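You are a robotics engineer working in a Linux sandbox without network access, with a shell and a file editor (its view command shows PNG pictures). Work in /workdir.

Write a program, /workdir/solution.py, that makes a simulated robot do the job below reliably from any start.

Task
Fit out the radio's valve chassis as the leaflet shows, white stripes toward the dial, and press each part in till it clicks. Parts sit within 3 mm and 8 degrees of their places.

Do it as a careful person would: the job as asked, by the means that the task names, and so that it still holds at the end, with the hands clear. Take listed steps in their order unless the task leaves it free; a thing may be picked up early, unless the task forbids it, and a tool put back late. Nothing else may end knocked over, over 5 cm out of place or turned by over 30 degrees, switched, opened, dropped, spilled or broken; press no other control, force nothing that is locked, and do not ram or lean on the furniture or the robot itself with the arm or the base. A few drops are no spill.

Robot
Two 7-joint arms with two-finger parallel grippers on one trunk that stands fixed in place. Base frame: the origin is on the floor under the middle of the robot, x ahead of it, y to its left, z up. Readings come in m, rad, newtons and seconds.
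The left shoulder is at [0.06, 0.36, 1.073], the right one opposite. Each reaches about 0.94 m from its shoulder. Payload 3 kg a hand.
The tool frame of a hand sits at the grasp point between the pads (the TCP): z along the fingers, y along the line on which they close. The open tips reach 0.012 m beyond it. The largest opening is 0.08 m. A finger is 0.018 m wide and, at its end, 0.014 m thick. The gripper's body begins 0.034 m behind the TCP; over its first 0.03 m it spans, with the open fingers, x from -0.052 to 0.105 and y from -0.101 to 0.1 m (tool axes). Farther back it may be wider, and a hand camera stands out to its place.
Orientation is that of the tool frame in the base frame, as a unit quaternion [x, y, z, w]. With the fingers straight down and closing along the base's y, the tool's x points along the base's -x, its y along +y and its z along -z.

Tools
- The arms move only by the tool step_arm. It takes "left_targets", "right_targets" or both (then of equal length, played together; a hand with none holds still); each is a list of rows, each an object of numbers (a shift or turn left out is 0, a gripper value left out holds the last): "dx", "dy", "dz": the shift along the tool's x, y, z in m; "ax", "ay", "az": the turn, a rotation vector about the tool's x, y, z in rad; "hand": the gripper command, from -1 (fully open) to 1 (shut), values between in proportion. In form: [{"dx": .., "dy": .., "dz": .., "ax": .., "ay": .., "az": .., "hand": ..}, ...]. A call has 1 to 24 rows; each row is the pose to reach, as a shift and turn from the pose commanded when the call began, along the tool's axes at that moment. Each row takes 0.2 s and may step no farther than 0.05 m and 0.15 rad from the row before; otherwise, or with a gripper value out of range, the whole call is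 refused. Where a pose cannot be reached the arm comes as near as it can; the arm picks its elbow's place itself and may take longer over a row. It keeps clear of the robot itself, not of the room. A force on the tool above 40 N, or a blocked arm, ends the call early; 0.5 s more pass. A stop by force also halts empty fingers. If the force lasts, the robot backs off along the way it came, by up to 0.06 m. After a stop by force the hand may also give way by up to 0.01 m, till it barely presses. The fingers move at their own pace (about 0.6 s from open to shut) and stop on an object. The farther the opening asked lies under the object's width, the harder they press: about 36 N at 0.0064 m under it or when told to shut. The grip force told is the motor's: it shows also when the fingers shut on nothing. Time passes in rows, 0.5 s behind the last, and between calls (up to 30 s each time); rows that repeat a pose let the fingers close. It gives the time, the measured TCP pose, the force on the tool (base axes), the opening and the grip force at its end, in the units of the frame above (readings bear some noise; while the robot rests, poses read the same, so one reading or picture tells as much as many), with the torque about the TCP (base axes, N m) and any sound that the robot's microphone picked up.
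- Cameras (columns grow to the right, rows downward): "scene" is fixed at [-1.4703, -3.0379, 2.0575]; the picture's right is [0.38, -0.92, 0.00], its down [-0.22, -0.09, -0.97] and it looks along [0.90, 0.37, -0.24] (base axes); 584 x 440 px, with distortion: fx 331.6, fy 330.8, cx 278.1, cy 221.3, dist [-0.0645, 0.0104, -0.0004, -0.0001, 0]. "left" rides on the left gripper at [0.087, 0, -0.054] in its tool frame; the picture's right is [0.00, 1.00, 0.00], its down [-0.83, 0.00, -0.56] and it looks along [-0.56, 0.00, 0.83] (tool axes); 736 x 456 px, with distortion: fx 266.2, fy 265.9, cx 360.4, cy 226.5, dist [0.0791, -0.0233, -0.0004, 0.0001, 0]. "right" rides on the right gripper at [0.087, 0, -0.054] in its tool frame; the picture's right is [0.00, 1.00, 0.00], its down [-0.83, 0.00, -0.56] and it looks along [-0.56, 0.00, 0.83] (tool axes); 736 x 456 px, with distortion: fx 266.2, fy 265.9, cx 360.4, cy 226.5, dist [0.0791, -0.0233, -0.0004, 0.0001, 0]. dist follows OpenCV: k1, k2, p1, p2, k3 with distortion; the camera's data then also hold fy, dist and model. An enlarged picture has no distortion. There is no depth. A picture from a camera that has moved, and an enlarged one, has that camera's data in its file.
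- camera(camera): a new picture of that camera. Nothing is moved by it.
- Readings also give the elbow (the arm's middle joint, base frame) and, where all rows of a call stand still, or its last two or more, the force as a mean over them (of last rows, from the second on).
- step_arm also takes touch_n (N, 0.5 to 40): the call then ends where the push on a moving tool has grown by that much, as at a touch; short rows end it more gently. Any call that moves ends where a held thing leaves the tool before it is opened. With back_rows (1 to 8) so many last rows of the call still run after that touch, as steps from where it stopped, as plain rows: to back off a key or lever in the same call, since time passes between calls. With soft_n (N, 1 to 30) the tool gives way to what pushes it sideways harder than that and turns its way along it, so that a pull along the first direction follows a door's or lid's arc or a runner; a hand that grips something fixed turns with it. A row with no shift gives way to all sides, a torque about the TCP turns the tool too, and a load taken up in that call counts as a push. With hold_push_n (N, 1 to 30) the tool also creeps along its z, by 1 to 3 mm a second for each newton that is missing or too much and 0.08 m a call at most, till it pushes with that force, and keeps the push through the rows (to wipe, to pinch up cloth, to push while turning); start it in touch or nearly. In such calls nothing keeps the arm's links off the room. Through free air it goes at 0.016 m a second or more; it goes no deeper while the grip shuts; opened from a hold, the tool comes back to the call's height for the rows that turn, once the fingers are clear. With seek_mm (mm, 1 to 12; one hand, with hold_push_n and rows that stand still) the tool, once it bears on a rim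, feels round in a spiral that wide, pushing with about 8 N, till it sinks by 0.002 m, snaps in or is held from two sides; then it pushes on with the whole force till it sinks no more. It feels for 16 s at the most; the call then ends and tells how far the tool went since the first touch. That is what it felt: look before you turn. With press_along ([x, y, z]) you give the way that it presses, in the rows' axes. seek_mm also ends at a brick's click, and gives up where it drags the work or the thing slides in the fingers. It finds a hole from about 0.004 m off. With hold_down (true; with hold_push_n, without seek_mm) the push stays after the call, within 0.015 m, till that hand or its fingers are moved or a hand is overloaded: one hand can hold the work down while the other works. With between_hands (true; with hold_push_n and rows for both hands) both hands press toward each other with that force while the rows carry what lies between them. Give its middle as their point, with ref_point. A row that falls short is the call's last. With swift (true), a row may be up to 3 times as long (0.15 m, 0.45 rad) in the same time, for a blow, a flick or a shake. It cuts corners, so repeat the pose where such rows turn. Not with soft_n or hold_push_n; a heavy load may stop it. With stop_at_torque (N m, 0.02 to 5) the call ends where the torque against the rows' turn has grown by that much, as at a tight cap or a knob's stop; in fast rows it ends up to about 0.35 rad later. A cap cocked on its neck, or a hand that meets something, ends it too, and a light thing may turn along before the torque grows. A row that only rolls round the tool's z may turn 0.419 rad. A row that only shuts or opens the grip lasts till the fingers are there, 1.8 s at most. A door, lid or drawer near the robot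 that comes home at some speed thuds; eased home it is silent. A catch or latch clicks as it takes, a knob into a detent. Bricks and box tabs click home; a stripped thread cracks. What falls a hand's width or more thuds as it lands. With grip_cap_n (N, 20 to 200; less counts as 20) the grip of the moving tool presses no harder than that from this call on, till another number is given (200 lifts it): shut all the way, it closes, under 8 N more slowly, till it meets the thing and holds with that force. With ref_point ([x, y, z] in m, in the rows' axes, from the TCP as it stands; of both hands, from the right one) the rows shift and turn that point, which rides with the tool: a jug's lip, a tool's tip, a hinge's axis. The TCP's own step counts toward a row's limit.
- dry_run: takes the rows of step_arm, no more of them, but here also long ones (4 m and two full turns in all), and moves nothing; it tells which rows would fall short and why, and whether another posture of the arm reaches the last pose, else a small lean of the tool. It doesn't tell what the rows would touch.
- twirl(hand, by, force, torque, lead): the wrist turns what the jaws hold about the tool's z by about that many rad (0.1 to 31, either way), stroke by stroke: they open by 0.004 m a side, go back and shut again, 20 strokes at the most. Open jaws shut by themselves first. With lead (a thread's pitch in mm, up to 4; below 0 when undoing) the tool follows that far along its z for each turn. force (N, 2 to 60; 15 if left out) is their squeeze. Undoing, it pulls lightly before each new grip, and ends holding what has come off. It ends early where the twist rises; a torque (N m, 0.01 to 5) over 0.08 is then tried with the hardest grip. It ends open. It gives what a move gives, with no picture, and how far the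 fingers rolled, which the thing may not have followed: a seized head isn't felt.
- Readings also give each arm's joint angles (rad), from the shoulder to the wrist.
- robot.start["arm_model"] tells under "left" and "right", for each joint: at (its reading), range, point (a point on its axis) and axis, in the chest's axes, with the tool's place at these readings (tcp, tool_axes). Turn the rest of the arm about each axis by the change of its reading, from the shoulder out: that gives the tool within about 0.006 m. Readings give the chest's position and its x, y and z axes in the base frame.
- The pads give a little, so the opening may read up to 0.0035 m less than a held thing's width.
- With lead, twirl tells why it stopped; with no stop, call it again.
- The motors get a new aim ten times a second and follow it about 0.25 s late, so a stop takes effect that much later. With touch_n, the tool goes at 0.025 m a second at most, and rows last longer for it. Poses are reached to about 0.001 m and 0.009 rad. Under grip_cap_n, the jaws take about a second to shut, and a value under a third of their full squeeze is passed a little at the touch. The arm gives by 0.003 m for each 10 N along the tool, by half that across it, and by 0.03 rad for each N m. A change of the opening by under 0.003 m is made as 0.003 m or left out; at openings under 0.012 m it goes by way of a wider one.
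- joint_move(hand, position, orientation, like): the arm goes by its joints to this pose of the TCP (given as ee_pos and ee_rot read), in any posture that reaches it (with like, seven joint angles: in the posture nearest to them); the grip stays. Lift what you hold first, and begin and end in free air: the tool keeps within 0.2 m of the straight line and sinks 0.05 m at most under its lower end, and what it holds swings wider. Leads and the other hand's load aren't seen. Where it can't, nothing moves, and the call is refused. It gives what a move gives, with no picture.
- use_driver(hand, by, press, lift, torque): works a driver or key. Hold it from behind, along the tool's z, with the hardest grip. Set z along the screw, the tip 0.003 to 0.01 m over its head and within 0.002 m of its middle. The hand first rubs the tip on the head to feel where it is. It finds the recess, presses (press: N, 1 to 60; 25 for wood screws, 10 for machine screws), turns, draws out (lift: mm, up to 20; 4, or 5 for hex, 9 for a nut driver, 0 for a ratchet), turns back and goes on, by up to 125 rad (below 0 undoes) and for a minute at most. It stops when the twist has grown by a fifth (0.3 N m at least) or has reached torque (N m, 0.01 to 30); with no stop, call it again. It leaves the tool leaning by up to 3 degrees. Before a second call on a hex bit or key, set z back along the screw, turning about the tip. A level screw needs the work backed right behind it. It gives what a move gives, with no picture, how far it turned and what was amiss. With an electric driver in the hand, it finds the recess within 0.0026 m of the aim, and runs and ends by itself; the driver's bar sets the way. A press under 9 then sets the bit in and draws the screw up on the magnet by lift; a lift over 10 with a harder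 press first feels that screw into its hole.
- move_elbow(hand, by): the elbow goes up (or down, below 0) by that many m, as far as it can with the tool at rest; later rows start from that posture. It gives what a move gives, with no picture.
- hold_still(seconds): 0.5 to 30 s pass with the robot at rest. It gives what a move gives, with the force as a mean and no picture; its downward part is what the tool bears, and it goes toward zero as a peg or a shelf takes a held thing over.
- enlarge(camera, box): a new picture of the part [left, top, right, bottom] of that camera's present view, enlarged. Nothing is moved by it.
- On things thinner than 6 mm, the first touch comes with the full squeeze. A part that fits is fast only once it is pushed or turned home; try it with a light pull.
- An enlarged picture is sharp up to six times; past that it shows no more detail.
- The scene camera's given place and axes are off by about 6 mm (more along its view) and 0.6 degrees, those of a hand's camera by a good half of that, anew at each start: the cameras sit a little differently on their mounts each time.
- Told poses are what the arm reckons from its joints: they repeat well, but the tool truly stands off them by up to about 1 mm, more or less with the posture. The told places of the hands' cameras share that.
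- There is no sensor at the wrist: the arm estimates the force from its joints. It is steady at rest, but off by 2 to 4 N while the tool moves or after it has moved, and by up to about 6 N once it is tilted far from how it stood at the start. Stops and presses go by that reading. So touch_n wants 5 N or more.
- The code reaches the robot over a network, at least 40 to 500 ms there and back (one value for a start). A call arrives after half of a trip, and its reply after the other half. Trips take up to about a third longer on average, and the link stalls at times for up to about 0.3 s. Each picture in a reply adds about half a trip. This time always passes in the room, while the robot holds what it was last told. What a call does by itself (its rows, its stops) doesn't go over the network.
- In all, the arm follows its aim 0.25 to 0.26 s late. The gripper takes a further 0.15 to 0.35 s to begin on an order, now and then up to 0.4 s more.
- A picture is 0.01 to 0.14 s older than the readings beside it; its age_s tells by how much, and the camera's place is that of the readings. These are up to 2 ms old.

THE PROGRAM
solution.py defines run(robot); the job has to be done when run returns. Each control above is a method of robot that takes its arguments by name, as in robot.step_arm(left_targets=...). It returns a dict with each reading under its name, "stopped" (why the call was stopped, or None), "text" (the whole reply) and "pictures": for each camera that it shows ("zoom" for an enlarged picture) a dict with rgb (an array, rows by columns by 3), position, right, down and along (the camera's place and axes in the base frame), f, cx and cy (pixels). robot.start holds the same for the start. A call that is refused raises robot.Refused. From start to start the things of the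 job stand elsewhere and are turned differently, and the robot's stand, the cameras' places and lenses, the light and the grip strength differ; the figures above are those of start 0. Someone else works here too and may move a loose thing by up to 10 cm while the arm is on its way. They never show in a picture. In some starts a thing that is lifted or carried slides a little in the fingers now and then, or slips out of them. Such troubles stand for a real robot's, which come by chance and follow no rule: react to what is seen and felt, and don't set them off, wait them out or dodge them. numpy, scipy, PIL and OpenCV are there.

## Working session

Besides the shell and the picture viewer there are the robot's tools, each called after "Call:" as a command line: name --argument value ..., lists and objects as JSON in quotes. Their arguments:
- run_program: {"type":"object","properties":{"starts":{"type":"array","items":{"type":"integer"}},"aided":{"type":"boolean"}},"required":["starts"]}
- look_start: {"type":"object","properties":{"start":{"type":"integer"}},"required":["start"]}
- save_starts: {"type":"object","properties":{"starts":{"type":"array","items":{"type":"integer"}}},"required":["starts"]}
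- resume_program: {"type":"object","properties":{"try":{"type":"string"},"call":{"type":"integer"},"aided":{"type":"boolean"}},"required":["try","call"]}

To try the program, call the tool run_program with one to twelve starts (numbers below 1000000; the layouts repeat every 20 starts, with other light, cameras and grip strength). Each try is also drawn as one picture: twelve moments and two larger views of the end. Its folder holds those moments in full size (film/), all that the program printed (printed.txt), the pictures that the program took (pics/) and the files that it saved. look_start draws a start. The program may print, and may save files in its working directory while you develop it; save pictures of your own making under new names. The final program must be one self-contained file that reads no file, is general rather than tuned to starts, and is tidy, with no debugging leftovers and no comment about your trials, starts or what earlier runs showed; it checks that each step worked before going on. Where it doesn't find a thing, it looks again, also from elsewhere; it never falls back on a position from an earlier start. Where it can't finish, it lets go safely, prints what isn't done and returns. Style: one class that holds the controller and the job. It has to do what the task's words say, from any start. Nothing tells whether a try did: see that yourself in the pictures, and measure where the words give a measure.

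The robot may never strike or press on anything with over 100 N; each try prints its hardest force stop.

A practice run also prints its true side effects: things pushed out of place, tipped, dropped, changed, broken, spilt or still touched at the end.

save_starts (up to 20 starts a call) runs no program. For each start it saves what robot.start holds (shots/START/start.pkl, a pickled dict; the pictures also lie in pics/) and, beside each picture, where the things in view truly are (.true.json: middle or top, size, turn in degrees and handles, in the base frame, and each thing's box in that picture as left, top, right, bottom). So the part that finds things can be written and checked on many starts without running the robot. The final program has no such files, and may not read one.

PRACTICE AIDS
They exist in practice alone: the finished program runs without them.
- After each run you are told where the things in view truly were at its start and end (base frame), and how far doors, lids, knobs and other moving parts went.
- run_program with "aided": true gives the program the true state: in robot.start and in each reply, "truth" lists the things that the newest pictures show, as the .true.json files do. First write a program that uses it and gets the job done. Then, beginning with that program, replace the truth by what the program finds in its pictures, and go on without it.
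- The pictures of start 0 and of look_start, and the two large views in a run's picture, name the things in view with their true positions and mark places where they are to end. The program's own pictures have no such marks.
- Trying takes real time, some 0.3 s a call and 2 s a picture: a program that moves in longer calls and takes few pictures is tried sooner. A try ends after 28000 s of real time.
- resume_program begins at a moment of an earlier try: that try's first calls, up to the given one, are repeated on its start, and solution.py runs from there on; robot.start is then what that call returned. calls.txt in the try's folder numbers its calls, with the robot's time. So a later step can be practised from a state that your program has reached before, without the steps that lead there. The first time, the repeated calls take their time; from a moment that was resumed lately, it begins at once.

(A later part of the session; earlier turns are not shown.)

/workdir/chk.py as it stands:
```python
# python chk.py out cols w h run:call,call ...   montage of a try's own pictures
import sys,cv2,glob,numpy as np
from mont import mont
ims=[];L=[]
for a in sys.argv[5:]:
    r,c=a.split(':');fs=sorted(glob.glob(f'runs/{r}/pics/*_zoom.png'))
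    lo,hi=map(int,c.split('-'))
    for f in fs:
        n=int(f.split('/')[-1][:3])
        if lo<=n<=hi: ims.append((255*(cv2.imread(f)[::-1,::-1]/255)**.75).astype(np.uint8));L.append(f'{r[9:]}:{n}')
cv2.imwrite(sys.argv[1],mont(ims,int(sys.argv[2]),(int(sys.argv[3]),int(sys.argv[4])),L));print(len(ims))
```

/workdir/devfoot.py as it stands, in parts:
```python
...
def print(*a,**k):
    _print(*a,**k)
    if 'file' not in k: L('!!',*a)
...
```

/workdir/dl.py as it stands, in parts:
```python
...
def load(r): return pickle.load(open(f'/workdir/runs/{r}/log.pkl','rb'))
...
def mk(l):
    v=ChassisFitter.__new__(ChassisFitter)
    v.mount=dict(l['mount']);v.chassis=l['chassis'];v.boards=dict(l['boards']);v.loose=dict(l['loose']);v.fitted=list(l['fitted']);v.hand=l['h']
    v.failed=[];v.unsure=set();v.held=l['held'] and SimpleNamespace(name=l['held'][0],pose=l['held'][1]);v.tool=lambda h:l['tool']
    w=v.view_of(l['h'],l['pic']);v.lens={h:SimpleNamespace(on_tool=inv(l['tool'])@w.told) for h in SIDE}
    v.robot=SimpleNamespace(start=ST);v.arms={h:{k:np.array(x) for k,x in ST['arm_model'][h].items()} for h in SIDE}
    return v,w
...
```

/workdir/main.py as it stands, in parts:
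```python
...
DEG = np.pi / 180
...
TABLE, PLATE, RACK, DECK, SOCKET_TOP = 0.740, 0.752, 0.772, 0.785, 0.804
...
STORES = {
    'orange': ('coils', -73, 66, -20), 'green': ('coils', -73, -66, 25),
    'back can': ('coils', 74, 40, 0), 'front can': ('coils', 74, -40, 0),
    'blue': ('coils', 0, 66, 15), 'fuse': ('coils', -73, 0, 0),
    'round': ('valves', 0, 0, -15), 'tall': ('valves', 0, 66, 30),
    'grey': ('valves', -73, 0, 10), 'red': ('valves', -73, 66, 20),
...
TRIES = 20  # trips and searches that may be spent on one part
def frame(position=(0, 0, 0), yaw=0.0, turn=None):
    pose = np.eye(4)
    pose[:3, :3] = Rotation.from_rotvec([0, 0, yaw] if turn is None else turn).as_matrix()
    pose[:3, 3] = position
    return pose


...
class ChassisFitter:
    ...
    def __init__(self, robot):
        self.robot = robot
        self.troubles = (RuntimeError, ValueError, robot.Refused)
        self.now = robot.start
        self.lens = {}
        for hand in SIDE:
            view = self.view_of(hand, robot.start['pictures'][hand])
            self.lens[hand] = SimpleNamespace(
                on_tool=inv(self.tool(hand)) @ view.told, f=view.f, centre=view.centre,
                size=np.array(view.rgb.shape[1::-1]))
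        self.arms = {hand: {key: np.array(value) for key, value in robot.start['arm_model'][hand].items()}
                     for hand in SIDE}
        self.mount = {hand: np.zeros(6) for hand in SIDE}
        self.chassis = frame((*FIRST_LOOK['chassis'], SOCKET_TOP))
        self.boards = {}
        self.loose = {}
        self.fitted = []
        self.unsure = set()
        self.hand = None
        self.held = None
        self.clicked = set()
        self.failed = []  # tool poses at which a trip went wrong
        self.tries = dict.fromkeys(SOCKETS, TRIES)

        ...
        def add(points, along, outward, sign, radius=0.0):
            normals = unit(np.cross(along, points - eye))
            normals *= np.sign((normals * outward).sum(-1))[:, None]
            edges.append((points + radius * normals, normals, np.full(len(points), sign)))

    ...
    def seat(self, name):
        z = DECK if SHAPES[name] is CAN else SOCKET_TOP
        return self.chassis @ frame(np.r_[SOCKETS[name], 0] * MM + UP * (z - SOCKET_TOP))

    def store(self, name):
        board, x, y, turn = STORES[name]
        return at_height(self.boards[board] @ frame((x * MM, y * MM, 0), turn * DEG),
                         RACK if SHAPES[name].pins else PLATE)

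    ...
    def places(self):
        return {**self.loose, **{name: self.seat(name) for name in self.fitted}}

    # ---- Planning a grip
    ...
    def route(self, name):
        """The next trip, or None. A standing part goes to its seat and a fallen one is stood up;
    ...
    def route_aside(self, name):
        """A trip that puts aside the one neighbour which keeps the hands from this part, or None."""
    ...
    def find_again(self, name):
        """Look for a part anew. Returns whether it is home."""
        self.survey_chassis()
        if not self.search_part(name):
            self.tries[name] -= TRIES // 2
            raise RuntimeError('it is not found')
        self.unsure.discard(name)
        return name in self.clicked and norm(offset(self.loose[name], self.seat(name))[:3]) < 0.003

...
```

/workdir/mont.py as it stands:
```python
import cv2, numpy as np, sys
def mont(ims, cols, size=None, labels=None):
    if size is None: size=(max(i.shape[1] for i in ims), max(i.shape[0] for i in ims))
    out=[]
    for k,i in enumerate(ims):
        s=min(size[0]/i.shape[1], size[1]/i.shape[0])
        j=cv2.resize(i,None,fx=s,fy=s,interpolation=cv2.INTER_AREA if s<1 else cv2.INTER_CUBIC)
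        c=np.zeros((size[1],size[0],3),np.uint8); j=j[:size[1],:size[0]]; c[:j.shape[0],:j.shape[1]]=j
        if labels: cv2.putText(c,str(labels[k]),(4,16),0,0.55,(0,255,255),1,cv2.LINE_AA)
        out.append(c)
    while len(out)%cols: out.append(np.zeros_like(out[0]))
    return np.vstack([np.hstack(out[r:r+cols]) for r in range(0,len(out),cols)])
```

View /tmp/a.png

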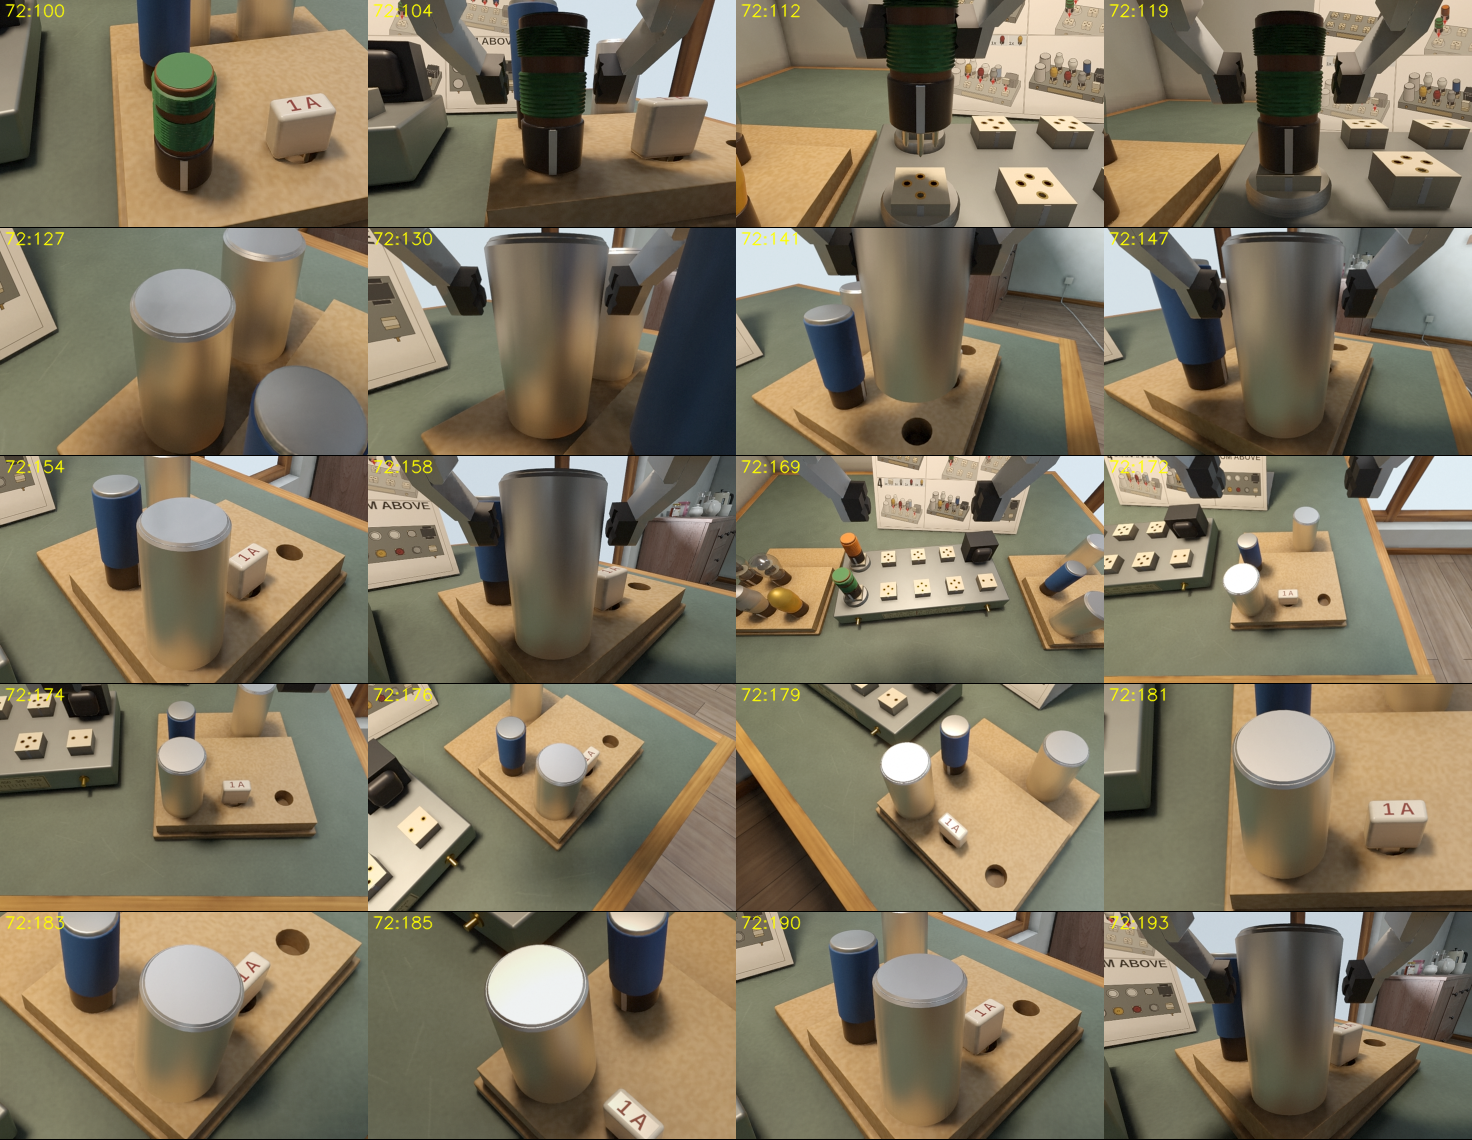

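```bash
cd /workdir && cat > chk2.py <<'E'
# python chk2.py out run:x,y ...  pictures that look closely at the green socket (x,y): seated coil, can above it, can home
import sys,cv2,glob,json,numpy as np
from mont import mont
ims=[];L=[]
for a in sys.argv[2:]:
    r,c=a.split(':');P=np.r_[eval(c),.82];got=[]
    for f in sorted(glob.glob(f'runs/{r}/pics/*_zoom.png')):
        j=json.load(open(f[:-3]+'json'));d=P-j['position'];z=d@j['along'];im=cv2.imread(f)
        u=d@j['right']/z*j['f']+j['cx']
        if z>0 and np.linalg.norm(d)<.26 and abs(u-im.shape[1]/2)<im.shape[1]*.12 and abs((d@j['down'])/z*j['f']+j['cy']-im.shape[0]/2)<im.shape[0]*.45: got.append((f,im))
    print(r,[f.split('/')[-1][:3] for f,_ in got])
E
cat runs/038_start70/pics/102_zoom.json | head -c 600; echo; python chk2.py x 038_start70:.759,.258 038_start73:.74,.267 038_start74:.752,.251 038_start75:.717,.265 038_start78:.782,.252 038_start79:.731,.257
```

```text
{"position": [0.7436, -0.0725, 0.9703], "right": [0.7876, 0.6162, 0.005], "down": [0.3597, -0.4664, 0.8081], "along": [0.5003, -0.6346, -0.589], "f": 744.2, "cx": 377.0, "cy": 430.4, "age_s": 0.088}
038_start70 ['086', '095', '215', '217', '224']
038_start73 ['030', '084', '091', '233', '236', '243']
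038_start74 ['032', '118', '125', '261', '263', '271', '432']
038_start75 ['032', '087', '096', '200', '202', '210']
038_start78 ['084', '093', '199', '201', '209', '375']
038_start79 ['030', '087', '095', '229', '232', '239', '403']
```

```bash
cd /workdir && python chk.py /tmp/a.png 6 260 161 038_start70:95-95 038_start70:215-215 038_start70:224-224 038_start73:91-91 038_start73:233-233 038_start73:243-243 038_start74:125-125 038_start74:261-261 038_start74:271-271 038_start75:96-96 038_start75:200-200 038_start75:210-210 038_start78:93-93 038_start78:199-199 038_start78:209-209 038_start79:95-95 038_start79:229-229 038_start79:239-239
```

```text
18
```

View /tmp/a.png

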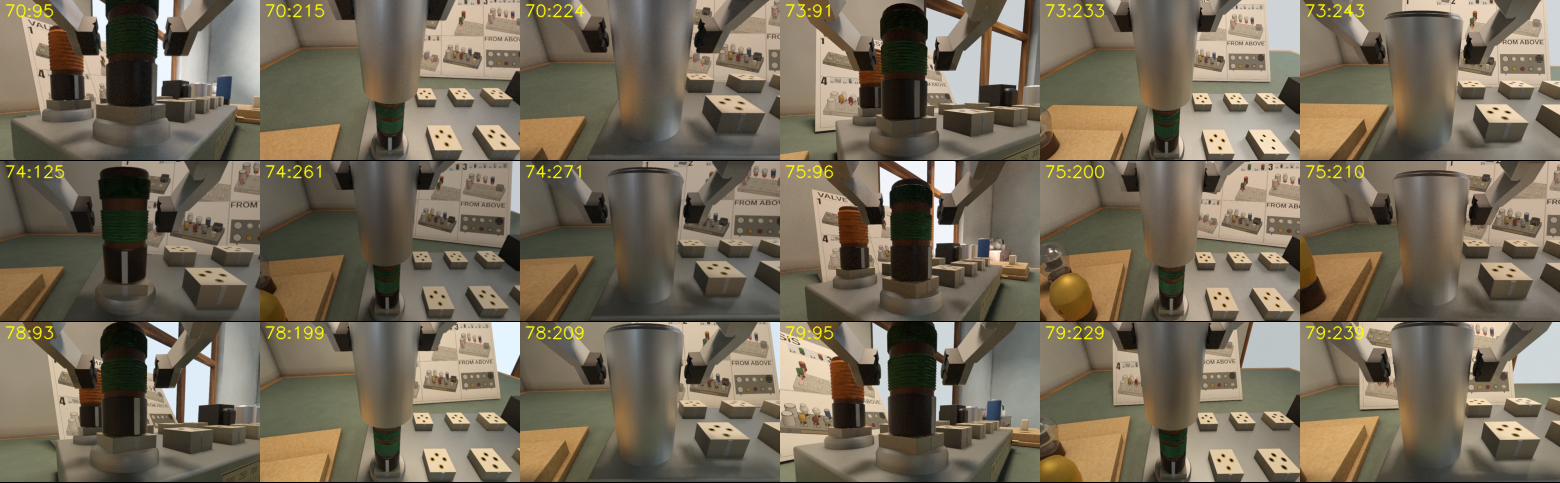

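```bash
cd /workdir; python chk.py /tmp/a.png 6 260 161 038_start70:102-132 038_start70:142-159 038_start73:98-121 038_start73:130-139 038_start74:132-184 038_start79:103-137
```

```text
42
```

View /tmp/a.png

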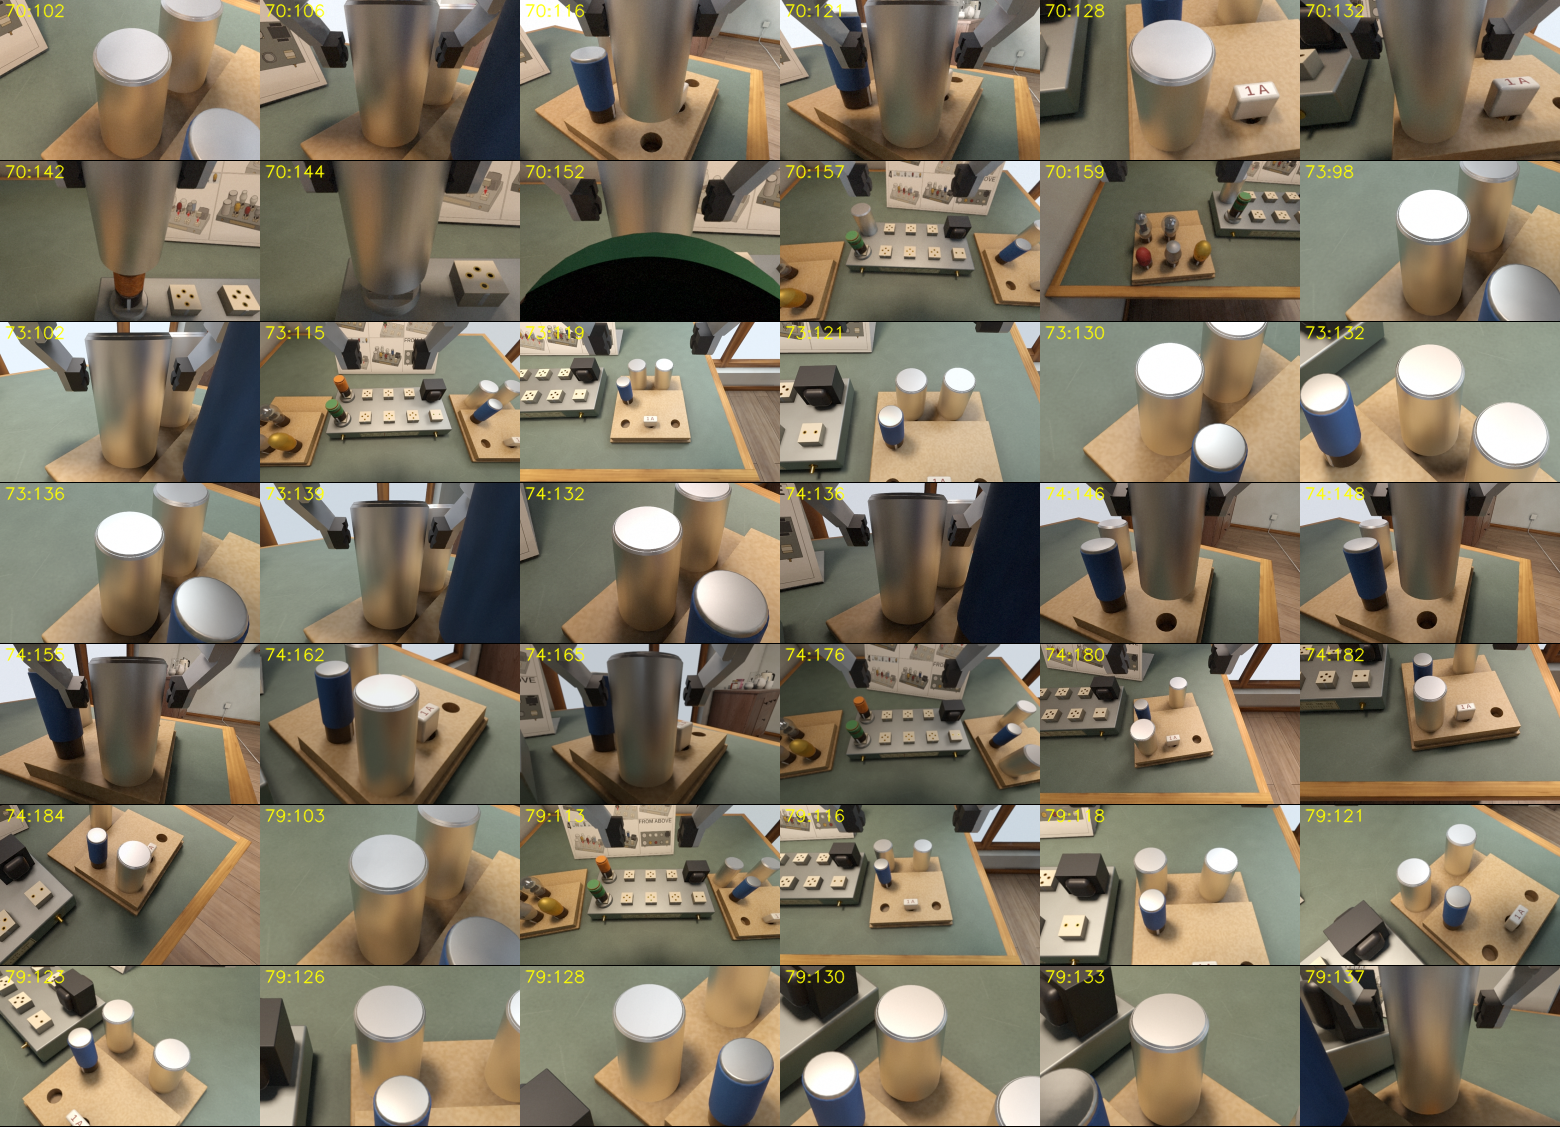

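```bash
cd /workdir && cat > t30.py <<'E'
from dl import *
# the state of start 72 after the can was lost: its last known place is the orange coil's pocket
l=[l for l in load('037_start1') if l['tag'].startswith('sight')][0];v,_=mk(l);v.lost=set()
v.chassis=frame((.788+.005,.129,SOCKET_TOP),6*DEG)
v.boards={'coils':frame((.760,-.216,PLATE),1*DEG),'valves':frame((.787,.44,PLATE),0)}
v.loose={n:v.store(n) for n in STORES}
for n in ('orange','green','front can','blue','round','tall','grey','red','gold'): v.fitted.append(n);del v.loose[n]
for dx,dy in ((0,0),(.003,-.004),(-.003,-.006),(0,-.01)):
    v.loose['back can']=frame(v.store('orange')[:3,3]+[dx,dy,0]);v.unsure={'back can'};v.lost=set()
    a=v.route('fuse') or v.route_aside('fuse');v.lost={'back can'};b=v.route('fuse')
    g=v.loose.pop('back can');c=v.route('fuse')
    print(dx,dy,'with can on map:',a and a.kind,'| marked lost:',b and b.kind,'| off the map:',c and c.kind)
E
timeout 500 python t30.py
```

```text
0 0 with can on map: None | marked lost: None | off the map: None
0.003 -0.004 with can on map: None | marked lost: None | off the map: None
-0.003 -0.006 with can on map: None | marked lost: None | off the map: None
0 -0.01 with can on map: None | marked lost: None | off the map: None
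```

```bash
cd /workdir && sed -i "s/'round','tall','grey','red','gold'): v.fitted/'round','tall'): v.fitted/" t30.py && timeout 500 python t30.py; cat t11.py
```

```text
0 0 with can on map: None | marked lost: None | off the map: seat
0.003 -0.004 with can on map: None | marked lost: None | off the map: seat
-0.003 -0.006 with can on map: None | marked lost: None | off the map: seat
0 -0.01 with can on map: None | marked lost: None | off the map: seat
from dl import *
st=pickle.load(open(sorted(glob.glob('shots/*/start.pkl'))[0],'rb'))
def show(p): return 'None' if p is None else '%s %s h%d y%d t%d m%.0f'%(p.hand[0],p.kind[:3],round(p.grip[2,3]*1000),round(yaw_of(p.grip@frame(turn=[0,np.pi,0]))/DEG),round(np.degrees(np.arccos(-p.grip[2,2]))),p.merit)
if __name__=='__main__':
  for r in ['014_start5','014_start11','014_start15','014_start17','014_start18','014_start34','016_start8','016_start9','016_start10','015_start3']:
    l=[l for l in load(r) if l['tag'].startswith('sight')][0];v,_=mk(l);v.robot=SimpleNamespace(start=st);t0=time.time();o=''
    for n in SOCKETS:
        for k in range(3):
            p=v.route(n);o+=f'{n[:2]}:{show(p)}; '
            if p is None or p.kind=='seat': break
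            v.loose[n]=p.target
        v.fitted.append(n)
        if len(v.loose)>0: del v.loose[n]
    print(r[9:],'%.0fs'%(time.time()-t0),o,flush=True)
```

```bash
cd /workdir && python - <<'E'
s=open('main.py').read()
def rep(a,b):
    global s
    assert s.count(a)==1,a
    s=s.replace(a,b)
rep("        self.unsure = set()\n","        self.unsure = set()  # parts that have to be looked for\n        self.lost = set()  # parts that a search did not find\n")
rep("""        return {**self.loose, **{name: self.seat(name) for name in self.fitted}}
""","""        loose = {name: pose for name, pose in self.loose.items() if name not in self.lost}
        return loose | {name: self.seat(name) for name in self.fitted}
""")
rep("""            self.tries[name] -= TRIES // 2
            raise RuntimeError('it is not found')
        self.unsure.discard(name)
""","""            self.lost.add(name)
            self.tries[name] -= TRIES // 2
            raise RuntimeError('it is not found')
        self.lost.discard(name)
        self.unsure.discard(name)
""")
open('main.py','w').write(s)
E
sed -i 's/v.failed=\[\];v.unsure=set();/v.failed=[];v.unsure=set();v.lost=set();/' dl.py; diff main_v6.py main.py; timeout 300 python t30.py; awk 'length>120' main.py | wc -l; python -m pyflakes main.py 2>&1 | head; cp main.py main_v7.py; cp main.py solution.py; python -m py_compile solution.py; md5sum solution.py
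```

```text
232c232,233
<         self.unsure = set()
---
>         self.unsure = set()  # parts that have to be looked for
>         self.lost = set()  # parts that a search did not find
869c870,871
<         return {**self.loose, **{name: self.seat(name) for name in self.fitted}}
---
>         loose = {name: pose for name, pose in self.loose.items() if name not in self.lost}
>         return loose | {name: self.seat(name) for name in self.fitted}
1263a1266
>             self.lost.add(name)
1265a1269
>         self.lost.discard(name)
0 0 with can on map: None | marked lost: seat | off the map: seat
0.003 -0.004 with can on map: None | marked lost: seat | off the map: seat
-0.003 -0.006 with can on map: None | marked lost: seat | off the map: seat
0 -0.01 with can on map: None | marked lost: seat | off the map: seat
0
python3.13: No module named pyflakes
826de5a91603b1556ada47668efc9542  solution.py
```

Call:
run_program --starts '[80,81,82,83,84,85,86,87,88,89]'

```text
start 80: the program ran to its end; ended at 766 s after 379 calls; force stops 0; side effects: none; picture: runs/039_start80/film.png
truly, at the start (base frame, m): valve chassis middle [0.77, 0.109, 0.79], turned -87.0 degrees; gold radio valve middle [0.675, 0.369, 0.805], turned -104.0 degrees; red radio valve middle [0.649, 0.498, 0.8], turned -59.0 degrees; grey radio valve middle [0.662, 0.434, 0.808], turned -69.0 degrees; tall clear radio valve middle [0.72, 0.513, 0.818], turned -49.0 degrees; round clear radio valve middle [0.733, 0.448, 0.806], turned -94.0 degrees; green coil middle [0.65, -0.264, 0.797], turned -72.0 degrees; orange coil middle [0.667, -0.133, 0.797], turned -117.0 degrees; blue capacitor middle [0.739, -0.142, 0.806], turned -82.0 degrees; white fuse plug middle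 [0.658, -0.198, 0.78], turned -97.0 degrees; screening can middle [0.809, -0.178, 0.798], turned -97.0 degrees; screening can middle [0.799, -0.257, 0.798], turned -97.0 degrees; coil board middle [0.731, -0.208, 0.756], turned -97.0 degrees; valve board middle [0.733, 0.448, 0.756], turned -79.0 degrees
truly, at the end (base frame, m): valve chassis middle [0.77, 0.109, 0.79], turned -87.0 degrees; gold radio valve middle [0.731, 0.175, 0.837], turned -87.0 degrees; red radio valve middle [0.734, 0.107, 0.832], turned -87.0 degrees; grey radio valve middle [0.738, 0.039, 0.84], turned -87.0 degrees; tall clear radio valve middle [0.814, 0.179, 0.85], turned -87.0 degrees; round clear radio valve middle [0.818, 0.112, 0.838], turned -87.0 degrees; orange coil middle [0.811, 0.247, 0.829], turned -87.0 degrees; blue capacitor middle [0.822, 0.043, 0.838], turned -87.0 degrees; white fuse plug middle [0.742, -0.029, 0.812], turned -87.0 degrees; screening can middle [0.811, 0.247, 0.831], turned -86.0 degrees; screening can middle [0.727, 0.243, 0.831], turned -85.0 degrees; valve board middle [0.733, 0.448, 0.756], turned -79.0 degrees
fuse: it slipped out of the fingers
All parts are fitted.

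start 81: the program ran to its end; ended at 659 s after 367 calls; force stops 1, the hardest at 40 N; side effects: none; picture: runs/039_start81/film.png
truly, at the start (base frame, m): valve chassis middle [0.781, 0.133, 0.79], turned -90.0 degrees; gold radio valve middle [0.688, 0.37, 0.805], turned -116.0 degrees; red radio valve middle [0.689, 0.502, 0.8], turned -71.0 degrees; grey radio valve middle [0.688, 0.436, 0.808], turned -81.0 degrees; tall clear radio valve middle [0.762, 0.501, 0.818], turned -61.0 degrees; round clear radio valve middle [0.761, 0.435, 0.806], turned -106.0 degrees; green coil middle [0.696, -0.274, 0.797], turned -63.0 degrees; orange coil middle [0.691, -0.142, 0.797], turned -108.0 degrees; blue capacitor middle [0.764, -0.14, 0.806], turned -73.0 degrees; white fuse plug middle [0.693, -0.208, 0.78], turned -88.0 degrees; screening can middle [0.839, -0.163, 0.798], turned -88.0 degrees; screening can middle [0.842, -0.243, 0.798], turned -88.0 degrees; coil board middle [0.766, -0.206, 0.756], turned -88.0 degrees; valve board middle [0.761, 0.435, 0.756], turned -91.0 degrees
truly, at the end (base frame, m): valve chassis middle [0.781, 0.133, 0.79], turned -90.0 degrees; gold radio valve middle [0.745, 0.201, 0.837], turned -90.0 degrees; red radio valve middle [0.745, 0.133, 0.832], turned -89.0 degrees; grey radio valve middle [0.745, 0.065, 0.84], turned -90.0 degrees; tall clear radio valve middle [0.829, 0.2, 0.85], turned -90.0 degrees; round clear radio valve middle [0.829, 0.132, 0.838], turned -90.0 degrees; green coil middle [0.745, 0.269, 0.829], turned -90.0 degrees; orange coil middle [0.829, 0.268, 0.829], turned -90.0 degrees; blue capacitor middle [0.829, 0.064, 0.838], turned -90.0 degrees; white fuse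 plug middle [0.745, -0.003, 0.812], turned -90.0 degrees; screening can middle [0.829, 0.268, 0.831], turned -90.0 degrees; screening can middle [0.745, 0.269, 0.831], turned -90.0 degrees; valve board middle [0.761, 0.435, 0.756], turned -91.0 degrees
All parts are fitted.

start 82: the program ran to its end; ended at 658 s after 368 calls; force stops 0; side effects: none; picture: runs/039_start82/film.png
truly, at the start (base frame, m): valve chassis middle [0.795, 0.121, 0.79], turned -94.0 degrees; gold radio valve middle [0.686, 0.383, 0.805], turned -109.0 degrees; red radio valve middle [0.672, 0.514, 0.8], turned -64.0 degrees; grey radio valve middle [0.679, 0.449, 0.808], turned -74.0 degrees; tall clear radio valve middle [0.745, 0.522, 0.818], turned -54.0 degrees; round clear radio valve middle [0.751, 0.456, 0.806], turned -99.0 degrees; green coil middle [0.687, -0.285, 0.797], turned -63.0 degrees; orange coil middle [0.681, -0.153, 0.797], turned -108.0 degrees; blue capacitor middle [0.754, -0.15, 0.806], turned -73.0 degrees; white fuse plug middle [0.684, -0.219, 0.78], turned -88.0 degrees; screening can middle [0.829, -0.173, 0.798], turned -88.0 degrees; screening can middle [0.832, -0.253, 0.798], turned -88.0 degrees; valve board middle [0.751, 0.456, 0.756], turned -84.0 degrees
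truly, at the end (base frame, m): valve chassis middle [0.795, 0.121, 0.79], turned -94.0 degrees; gold radio valve middle [0.764, 0.191, 0.837], turned -94.0 degrees; red radio valve middle [0.759, 0.123, 0.832], turned -94.0 degrees; grey radio valve middle [0.755, 0.055, 0.84], turned -94.0 degrees; tall clear radio valve middle [0.848, 0.186, 0.85], turned -94.0 degrees; round clear radio valve middle [0.843, 0.118, 0.838], turned -93.0 degrees; orange coil middle [0.852, 0.253, 0.829], turned -94.0 degrees; blue capacitor middle [0.839, 0.05, 0.838], turned -93.0 degrees; white fuse plug middle [0.751, -0.012, 0.812], turned -94.0 degrees; screening can middle [0.852, 0.253, 0.831], turned -93.0 degrees; screening can middle [0.768, 0.259, 0.831], turned -93.0 degrees; valve board middle [0.751, 0.456, 0.756], turned -84.0 degrees
All parts are fitted.

start 83: the program ran to its end; ended at 618 s after 344 calls; force stops 0; side effects: none; picture: runs/039_start83/film.png
truly, at the start (base frame, m): valve chassis middle [0.792, 0.11, 0.79], turned -95.0 degrees; gold radio valve middle [0.702, 0.379, 0.805], turned -123.0 degrees; red radio valve middle [0.72, 0.509, 0.8], turned -78.0 degrees; grey radio valve middle [0.711, 0.444, 0.808], turned -88.0 degrees; tall clear radio valve middle [0.793, 0.499, 0.818], turned -68.0 degrees; round clear radio valve middle [0.784, 0.434, 0.806], turned -113.0 degrees; green coil middle [0.653, -0.279, 0.797], turned -68.0 degrees; orange coil middle [0.661, -0.147, 0.797], turned -113.0 degrees; blue capacitor middle [0.734, -0.151, 0.806], turned -78.0 degrees; white fuse plug middle [0.657, -0.213, 0.78], turned -93.0 degrees; screening can middle [0.806, -0.181, 0.798], turned -93.0 degrees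; screening can middle [0.802, -0.261, 0.798], turned -93.0 degrees; coil board middle [0.73, -0.217, 0.756], turned -93.0 degrees; valve board middle [0.784, 0.434, 0.756], turned -98.0 degrees
truly, at the end (base frame, m): valve chassis middle [0.792, 0.11, 0.79], turned -95.0 degrees; gold radio valve middle [0.762, 0.181, 0.837], turned -95.0 degrees; red radio valve middle [0.756, 0.113, 0.832], turned -95.0 degrees; grey radio valve middle [0.75, 0.046, 0.84], turned -95.0 degrees; tall clear radio valve middle [0.846, 0.174, 0.85], turned -95.0 degrees; round clear radio valve middle [0.84, 0.106, 0.838], turned -94.0 degrees; green coil middle [0.768, 0.249, 0.829], turned -94.0 degrees; orange coil middle [0.851, 0.242, 0.829], turned -95.0 degrees; blue capacitor middle [0.834, 0.039, 0.838], turned -95.0 degrees; white fuse plug middle [0.745, -0.022, 0.812], turned -95.0 degrees; screening can middle [0.851, 0.242, 0.831], turned -94.0 degrees; screening can middle [0.768, 0.249, 0.831], turned -94.0 degrees
All parts are fitted.

start 84: the program ran to its end; ended at 642 s after 378 calls; force stops 0; side effects: none; picture: runs/039_start84/film.png
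truly, at the start (base frame, m): valve chassis middle [0.766, 0.131, 0.79], turned -91.0 degrees; gold radio valve middle [0.705, 0.384, 0.805], turned -109.0 degrees; red radio valve middle [0.69, 0.515, 0.8], turned -64.0 degrees; grey radio valve middle [0.698, 0.45, 0.808], turned -74.0 degrees; tall clear radio valve middle [0.763, 0.523, 0.818], turned -54.0 degrees; round clear radio valve middle [0.77, 0.458, 0.806], turned -99.0 degrees; green coil middle [0.656, -0.264, 0.797], turned -71.0 degrees; orange coil middle [0.67, -0.132, 0.797], turned -116.0 degrees; blue capacitor middle [0.743, -0.14, 0.806], turned -81.0 degrees; white fuse plug middle [0.663, -0.198, 0.78], turned -96.0 degrees; screening can middle [0.813, -0.174, 0.798], turned -96.0 degrees; screening can middle [0.805, -0.254, 0.798], turned -96.0 degrees; coil board middle [0.736, -0.206, 0.756], turned -96.0 degrees; valve board middle [0.77, 0.458, 0.756], turned -84.0 degrees
truly, at the end (base frame, m): valve chassis middle [0.766, 0.131, 0.79], turned -91.0 degrees; gold radio valve middle [0.731, 0.2, 0.837], turned -91.0 degrees; red radio valve middle [0.73, 0.132, 0.832], turned -91.0 degrees; grey radio valve middle [0.729, 0.064, 0.84], turned -91.0 degrees; tall clear radio valve middle [0.815, 0.198, 0.85], turned -91.0 degrees; round clear radio valve middle [0.814, 0.131, 0.838], turned -91.0 degrees; orange coil middle [0.817, 0.266, 0.829], turned -91.0 degrees; blue capacitor middle [0.813, 0.062, 0.839], turned -91.0 degrees; white fuse plug middle [0.728, -0.004, 0.812], turned -91.0 degrees; screening can middle [0.817, 0.266, 0.831], turned -91.0 degrees; screening can middle [0.733, 0.268, 0.831], turned -91.0 degrees; valve board middle [0.77, 0.458, 0.756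], turned -84.0 degrees
grey: it slipped out of the fingers
All parts are fitted.

start 85: the program ran to its end; ended at 603 s after 347 calls; force stops 0; side effects: none; picture: runs/039_start85/film.png
truly, at the start (base frame, m): valve chassis middle [0.778, 0.127, 0.79], turned -93.0 degrees; gold radio valve middle [0.698, 0.37, 0.805], turned -115.0 degrees; red radio valve middle [0.699, 0.502, 0.8], turned -70.0 degrees; grey radio valve middle [0.698, 0.436, 0.808], turned -80.0 degrees; tall clear radio valve middle [0.772, 0.502, 0.818], turned -60.0 degrees; round clear radio valve middle [0.771, 0.436, 0.806], turned -105.0 degrees; green coil middle [0.667, -0.262, 0.797], turned -66.0 degrees; orange coil middle [0.669, -0.13, 0.797], turned -111.0 degrees; blue capacitor middle [0.742, -0.131, 0.806], turned -76.0 degrees; white fuse plug middle [0.668, -0.196, 0.78], turned -91.0 degrees; screening can middle [0.815, -0.158, 0.798], turned -91.0 degrees; screening can middle [0.814, -0.238, 0.798], turned -91.0 degrees; valve board middle [0.771, 0.436, 0.756], turned -90.0 degrees
truly, at the end (base frame, m): valve chassis middle [0.778, 0.127, 0.79], turned -93.0 degrees; gold radio valve middle [0.745, 0.196, 0.837], turned -93.0 degrees; red radio valve middle [0.742, 0.128, 0.832], turned -93.0 degrees; grey radio valve middle [0.738, 0.06, 0.84], turned -93.0 degrees; tall clear radio valve middle [0.829, 0.192, 0.85], turned -92.0 degrees; round clear radio valve middle [0.826, 0.124, 0.838], turned -93.0 degrees; orange coil middle [0.832, 0.26, 0.829], turned -93.0 degrees; blue capacitor middle [0.822, 0.056, 0.838], turned -93.0 degrees; white fuse plug middle [0.735, -0.008, 0.812], turned -93.0 degrees; screening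 can middle [0.832, 0.26, 0.831], turned -93.0 degrees; screening can middle [0.748, 0.264, 0.831], turned -93.0 degrees; valve board middle [0.771, 0.436, 0.756], turned -90.0 degrees
All parts are fitted.

start 86: the program ran to its end; ended at 815 s after 379 calls; force stops 0; side effects: none; picture: runs/039_start86/film.png
truly, at the start (base frame, m): valve chassis middle [0.776, 0.115, 0.79], turned -89.0 degrees; gold radio valve middle [0.679, 0.383, 0.805], turned -121.0 degrees; red radio valve middle [0.692, 0.514, 0.8], turned -76.0 degrees; grey radio valve middle [0.686, 0.448, 0.808], turned -86.0 degrees; tall clear radio valve middle [0.765, 0.507, 0.818], turned -66.0 degrees; round clear radio valve middle [0.758, 0.441, 0.806], turned -111.0 degrees; green coil middle [0.667, -0.27, 0.797], turned -70.0 degrees; orange coil middle [0.678, -0.138, 0.797], turned -115.0 degrees; blue capacitor middle [0.751, -0.144, 0.806], turned -80.0 degrees; white fuse plug middle [0.673, -0.204, 0.78], turned -95.0 degrees; screening can middle [0.822, -0.177, 0.798], turned -95.0 degrees; screening can middle [0.816, -0.256, 0.798], turned -95.0 degrees; coil board middle [0.745, -0.21, 0.756], turned -95.0 degrees; valve board middle [0.758, 0.441, 0.756], turned -96.0 degrees
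truly, at the end (base frame, m): valve chassis middle [0.776, 0.115, 0.79], turned -89.0 degrees; gold radio valve middle [0.739, 0.182, 0.837], turned -89.0 degrees; red radio valve middle [0.74, 0.114, 0.832], turned -89.0 degrees; grey radio valve middle [0.741, 0.046, 0.84], turned -89.0 degrees; tall clear radio valve middle [0.823, 0.183, 0.85], turned -90.0 degrees; round clear radio valve middle [0.824, 0.115, 0.838], turned -89.0 degrees; green coil middle [0.738, 0.25, 0.829], turned -89.0 degrees; orange coil middle [0.822, 0.251, 0.829], turned -89.0 degrees; blue capacitor middle [0.825, 0.047, 0.838], turned -89.0 degrees; white fuse plug middle [0.742, -0.022, 0.812], turned -89.0 degrees; screening can middle [0.822, 0.251, 0.831], turned -89.0 degrees; screening can middle [0.738, 0.25, 0.831], turned -91.0 degrees; valve board middle [0.758, 0.441, 0.756], turned -96.0 degrees
front can: the hand did not get there (stopped in row 2 (right hand): the force on the tool changed by as much as was asked; the commanded pose now lies on the row's line, as far along as the tool got)
All parts are fitted.

start 87: the program ran to its end; ended at 697 s after 349 calls; force stops 0; side effects: none; picture: runs/039_start87/film.png
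truly, at the start (base frame, m): valve chassis middle [0.77, 0.11, 0.79], turned -90.0 degrees; gold radio valve middle [0.667, 0.381, 0.805], turned -121.0 degrees; red radio valve middle [0.681, 0.512, 0.8], turned -76.0 degrees; grey radio valve middle [0.674, 0.446, 0.808], turned -86.0 degrees; tall clear radio valve middle [0.753, 0.504, 0.818], turned -66.0 degrees; round clear radio valve middle [0.746, 0.438, 0.806], turned -111.0 degrees; green coil middle [0.677, -0.286, 0.797], turned -63.0 degrees; orange coil middle [0.672, -0.154, 0.797], turned -108.0 degrees; blue capacitor middle [0.745, -0.151, 0.806], turned -73.0 degrees; white fuse plug middle [0.674, -0.22, 0.78], turned -88.0 degrees; screening can middle [0.82, -0.175, 0.798], turned -88.0 degrees; screening can middle [0.823, -0.255, 0.798], turned -88.0 degrees; valve board middle [0.746, 0.438, 0.756], turned -96.0 degrees; coil board middle [0.747, -0.217, 0.756], turned -88.0 degrees
truly, at the end (base frame, m): valve chassis middle [0.77, 0.11, 0.79], turned -90.0 degrees; gold radio valve middle [0.734, 0.178, 0.837], turned -90.0 degrees; red radio valve middle [0.734, 0.11, 0.832], turned -89.0 degrees; grey radio valve middle [0.735, 0.042, 0.84], turned -89.0 degrees; tall clear radio valve middle [0.818, 0.179, 0.85], turned -90.0 degrees; round clear radio valve middle [0.818, 0.111, 0.838], turned -89.0 degrees; orange coil middle [0.817, 0.247, 0.829], turned -90.0 degrees; blue capacitor middle [0.819, 0.043, 0.838], turned -89.0 degrees; white fuse plug middle [0.735, -0.026, 0.812], turned -90.0 degrees; screening can middle [0.817, 0.247, 0.831], turned -89.0 degrees; screening can middle [0.733, 0.246, 0.831], turned -89.0 degrees; valve board middle [0.746, 0.438, 0.756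], turned -96.0 degrees
All parts are fitted.

start 88: the program ran to its end; ended at 710 s after 366 calls; force stops 0; side effects: none; picture: runs/039_start88/film.png
truly, at the start (base frame, m): valve chassis middle [0.763, 0.122, 0.79], turned -93.0 degrees; gold radio valve middle [0.645, 0.385, 0.805], turned -110.0 degrees; red radio valve middle [0.634, 0.517, 0.8], turned -65.0 degrees; grey radio valve middle [0.639, 0.451, 0.808], turned -75.0 degrees; tall clear radio valve middle [0.706, 0.523, 0.818], turned -55.0 degrees; round clear radio valve middle [0.712, 0.457, 0.806], turned -100.0 degrees; green coil middle [0.671, -0.284, 0.797], turned -64.0 degrees; orange coil middle [0.668, -0.152, 0.797], turned -109.0 degrees; blue capacitor middle [0.741, -0.151, 0.806], turned -74.0 degrees; white fuse plug middle [0.67, -0.218, 0.78], turned -89.0 degrees; screening can middle [0.816, -0.175, 0.798], turned -89.0 degrees; screening can middle [0.817, -0.255, 0.798], turned -89.0 degrees; coil board middle [0.743, -0.217, 0.756], turned -89.0 degrees; valve board middle [0.712, 0.457, 0.756], turned -85.0 degrees
truly, at the end (base frame, m): valve chassis middle [0.763, 0.122, 0.79], turned -93.0 degrees; gold radio valve middle [0.731, 0.191, 0.837], turned -93.0 degrees; red radio valve middle [0.727, 0.123, 0.832], turned -93.0 degrees; grey radio valve middle [0.724, 0.056, 0.84], turned -93.0 degrees; tall clear radio valve middle [0.814, 0.187, 0.85], turned -94.0 degrees; round clear radio valve middle [0.811, 0.119, 0.838], turned -93.0 degrees; orange coil middle [0.818, 0.255, 0.829], turned -93.0 degrees; blue capacitor middle [0.808, 0.051, 0.838], turned -93.0 degrees; white fuse plug middle [0.72, -0.012, 0.812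], turned -93.0 degrees; screening can middle [0.818, 0.255, 0.831], turned -93.0 degrees; screening can middle [0.734, 0.259, 0.831], turned -93.0 degrees; valve board middle [0.712, 0.457, 0.756], turned -85.0 degrees
All parts are fitted.

start 89: the program ran to its end; ended at 609 s after 342 calls; force stops 0; side effects: none; picture: runs/039_start89/film.png
truly, at the start (base frame, m): valve chassis middle [0.79, 0.11, 0.79], turned -94.0 degrees; gold radio valve middle [0.635, 0.384, 0.805], turned -114.0 degrees; red radio valve middle [0.633, 0.516, 0.8], turned -69.0 degrees; grey radio valve middle [0.634, 0.45, 0.808], turned -79.0 degrees; tall clear radio valve middle [0.706, 0.517, 0.818], turned -59.0 degrees; round clear radio valve middle [0.707, 0.451, 0.806], turned -104.0 degrees; green coil middle [0.675, -0.266, 0.797], turned -65.0 degrees; orange coil middle [0.675, -0.134, 0.797], turned -110.0 degrees; blue capacitor middle [0.748, -0.134, 0.806], turned -75.0 degrees; white fuse plug middle [0.675, -0.2, 0.78], turned -90.0 degrees; screening can middle [0.822, -0.16, 0.798], turned -90.0 degrees; screening can middle [0.822, -0.24, 0.798], turned -90.0 degrees; coil board middle [0.748, -0.2, 0.756], turned -90.0 degrees; valve board middle [0.707, 0.451, 0.756], turned -89.0 degrees
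truly, at the end (base frame, m): valve chassis middle [0.79, 0.11, 0.79], turned -94.0 degrees; gold radio valve middle [0.759, 0.181, 0.837], turned -94.0 degrees; red radio valve middle [0.754, 0.113, 0.832], turned -94.0 degrees; grey radio valve middle [0.749, 0.045, 0.84], turned -94.0 degrees; tall clear radio valve middle [0.842, 0.175, 0.85], turned -95.0 degrees; round clear radio valve middle [0.838, 0.107, 0.838], turned -94.0 degrees; orange coil middle [0.847, 0.243, 0.829], turned -94.0 degrees; blue capacitor middle [0.833, 0.039, 0.838], turned -94.0 degrees; white fuse plug middle [0.744, -0.023, 0.812], turned -94.0 degrees; screening can middle [0.847, 0.243, 0.831], turned -94.0 degrees; screening can middle [0.763, 0.249, 0.831], turned -94.0 degrees; valve board middle [0.707, 0.451, 0.756], turned -89.0 degrees
All parts are fitted.
```

```bash
cd /workdir; md5sum solution.py main_v7.py; python chk2.py x 039_start80:.727,.243 039_start82:.768,.259 039_start84:.733,.268 039_start85:.748,.264 039_start87:.733,.246 039_start88:.734,.259 039_start89:.763,.249; ls runs/039_start81; cat runs/039_start81/printed.txt; grep -v -E "step_arm$|enlarge$|joint_move$" runs/039_start81/calls.txt | head
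```

```text
826de5a91603b1556ada47668efc9542  solution.py
826de5a91603b1556ada47668efc9542  main_v7.py
039_start80 ['031', '089', '097', '204', '206', '214', '410']
039_start82 ['113', '121', '224', '227', '234', '396']
039_start84 ['083', '092', '198', '201', '206', '408']
039_start85 ['084', '093', '199', '201', '209', '373']
039_start87 ['032', '085', '092', '195', '198', '205']
039_start88 ['113', '119', '223', '225', '233', '394']
039_start89 ['083', '086', '094', '199', '201', '209']
calls.txt
film
film.png
pics
printed.txt
solution.py
All parts are fitted.
```

```bash
cd /workdir && python chk.py /tmp/a.png 6 260 161 039_start80:97-97 039_start80:204-204 039_start80:214-214 039_start82:121-121 039_start82:224-224 039_start82:234-234 039_start84:92-92 039_start84:198-198 039_start84:206-206 039_start85:93-93 039_start85:199-199 039_start85:209-209 039_start87:92-92 039_start87:195-195 039_start87:205-205 039_start88:119-119 039_start88:223-223 039_start88:233-233 039_start89:94-94 039_start89:199-199 039_start89:209-209; python - <<'E'
L=[l.split() for l in open('/workdir/runs/039_start81/calls.txt')]
t0=0;out=[];row=[]
for n,t,_,c in L:
    t=float(t)
    if c=='enlarge': out.append(' '.join(row)+f' |E{n}');row=[]
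    else: row.append(f"{'J' if c[0]=='j' else ''}{t-t0:.1f}")
    t0=t
print('\n'.join(out[10:]))
E
```

```text
21
J3.4 1.4 |E31
1.4 5.9 |E34
1.1 1.1 1.0 2.0 1.4 2.2 3.6 5.1 |E43
1.9 3.1 2.5 2.0 |E48
1.5 1.6 J3.6 J2.7 1.4 |E54
1.3 5.9 |E57
1.2 1.0 1.0 2.0 1.4 3.0 1.8 6.4 |E66
1.8 1.0 1.0 3.3 2.1 |E72
1.5 1.6 J3.0 J3.4 2.0 |E78
1.2 5.9 |E81
1.2 2.0 1.4 2.4 3.4 5.1 |E88
1.8 1.0 2.9 2.2 2.0 |E94
1.6 1.6 J2.9 J3.1 1.3 |E100
1.1 5.5 |E103
1.1 1.0 1.2 2.0 1.4 2.4 1.6 5.8 |E112
1.9 1.0 1.0 3.3 1.8 |E118
1.3 1.5 J3.7 J3.3 2.1 |E124
1.2 4.8 |E127
1.1 1.0 1.0 2.0 1.5 2.2 3.6 3.6 |E136
3.8 |E138
1.2 1.0 1.0 3.4 2.5 1.8 |E145
1.3 1.5 J3.3 J3.3 1.9 |E151
1.1 5.8 |E154
1.1 1.0 1.0 2.1 1.4 2.5 2.0 5.8 |E163
1.8 1.0 1.1 3.1 2.0 |E169
1.5 1.6 J2.9 J3.4 2.1 |E175
1.2 4.8 |E178
1.1 1.0 1.1 2.0 1.4 2.2 3.4 3.7 |E187
3.8 |E189
1.3 1.0 1.0 3.0 2.4 1.9 |E196
1.5 1.4 J2.2 1.4 |E201
1.2 5.3 |E204
1.1 1.0 1.1 2.0 1.4 2.2 2.3 5.2 |E213
1.8 1.0 1.0 2.8 3.0 2.0 |E220
1.5 1.4 J2.0 1.4 |E225
1.0 5.3 |E228
1.2 1.0 1.0 2.0 1.4 2.2 2.8 5.3 |E237
1.5 |E239
1.7 3.3 2.4 2.1 |E244
1.3 1.4 J3.3 1.2 |E249
1.2 4.1 |E252
1.1 1.0 1.1 2.0 1.4 2.2 2.9 5.2 |E261
1.7 1.0 1.0 3.4 2.4 2.0 |E268
1.5 1.2 J3.1 J3.0 2.2 |E274
0.9 6.9 |E277
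1.1 2.0 1.4 2.2 2.2 5.3 |E284
1.5 1.0 1.0 1.8 1.6 2.8 2.6 2.5 |E293
1.3 1.6 J3.2 J3.2 1.4 |E299
1.2 4.8 |E302
1.1 1.0 1.0 2.1 1.4 2.2 3.2 5.2 |E311
1.8 1.0 1.0 3.0 2.4 1.8 |E318
1.4 1.4 J4.0 1.4 |E323
0.9 6.0 |E326
1.1 1.0 1.0 2.1 1.4 2.2 3.3 5.1 |E335
1.7 1.1 1.0 3.0 2.4 1.8 |E342
1.5 1.6 J3.0 1.4 |E347
1.1 5.5 |E350
1.2 2.2 1.4 2.2 1.8 5.2 |E357
1.8 1.0 1.0 2.8 2.3 2.6 |E364
```

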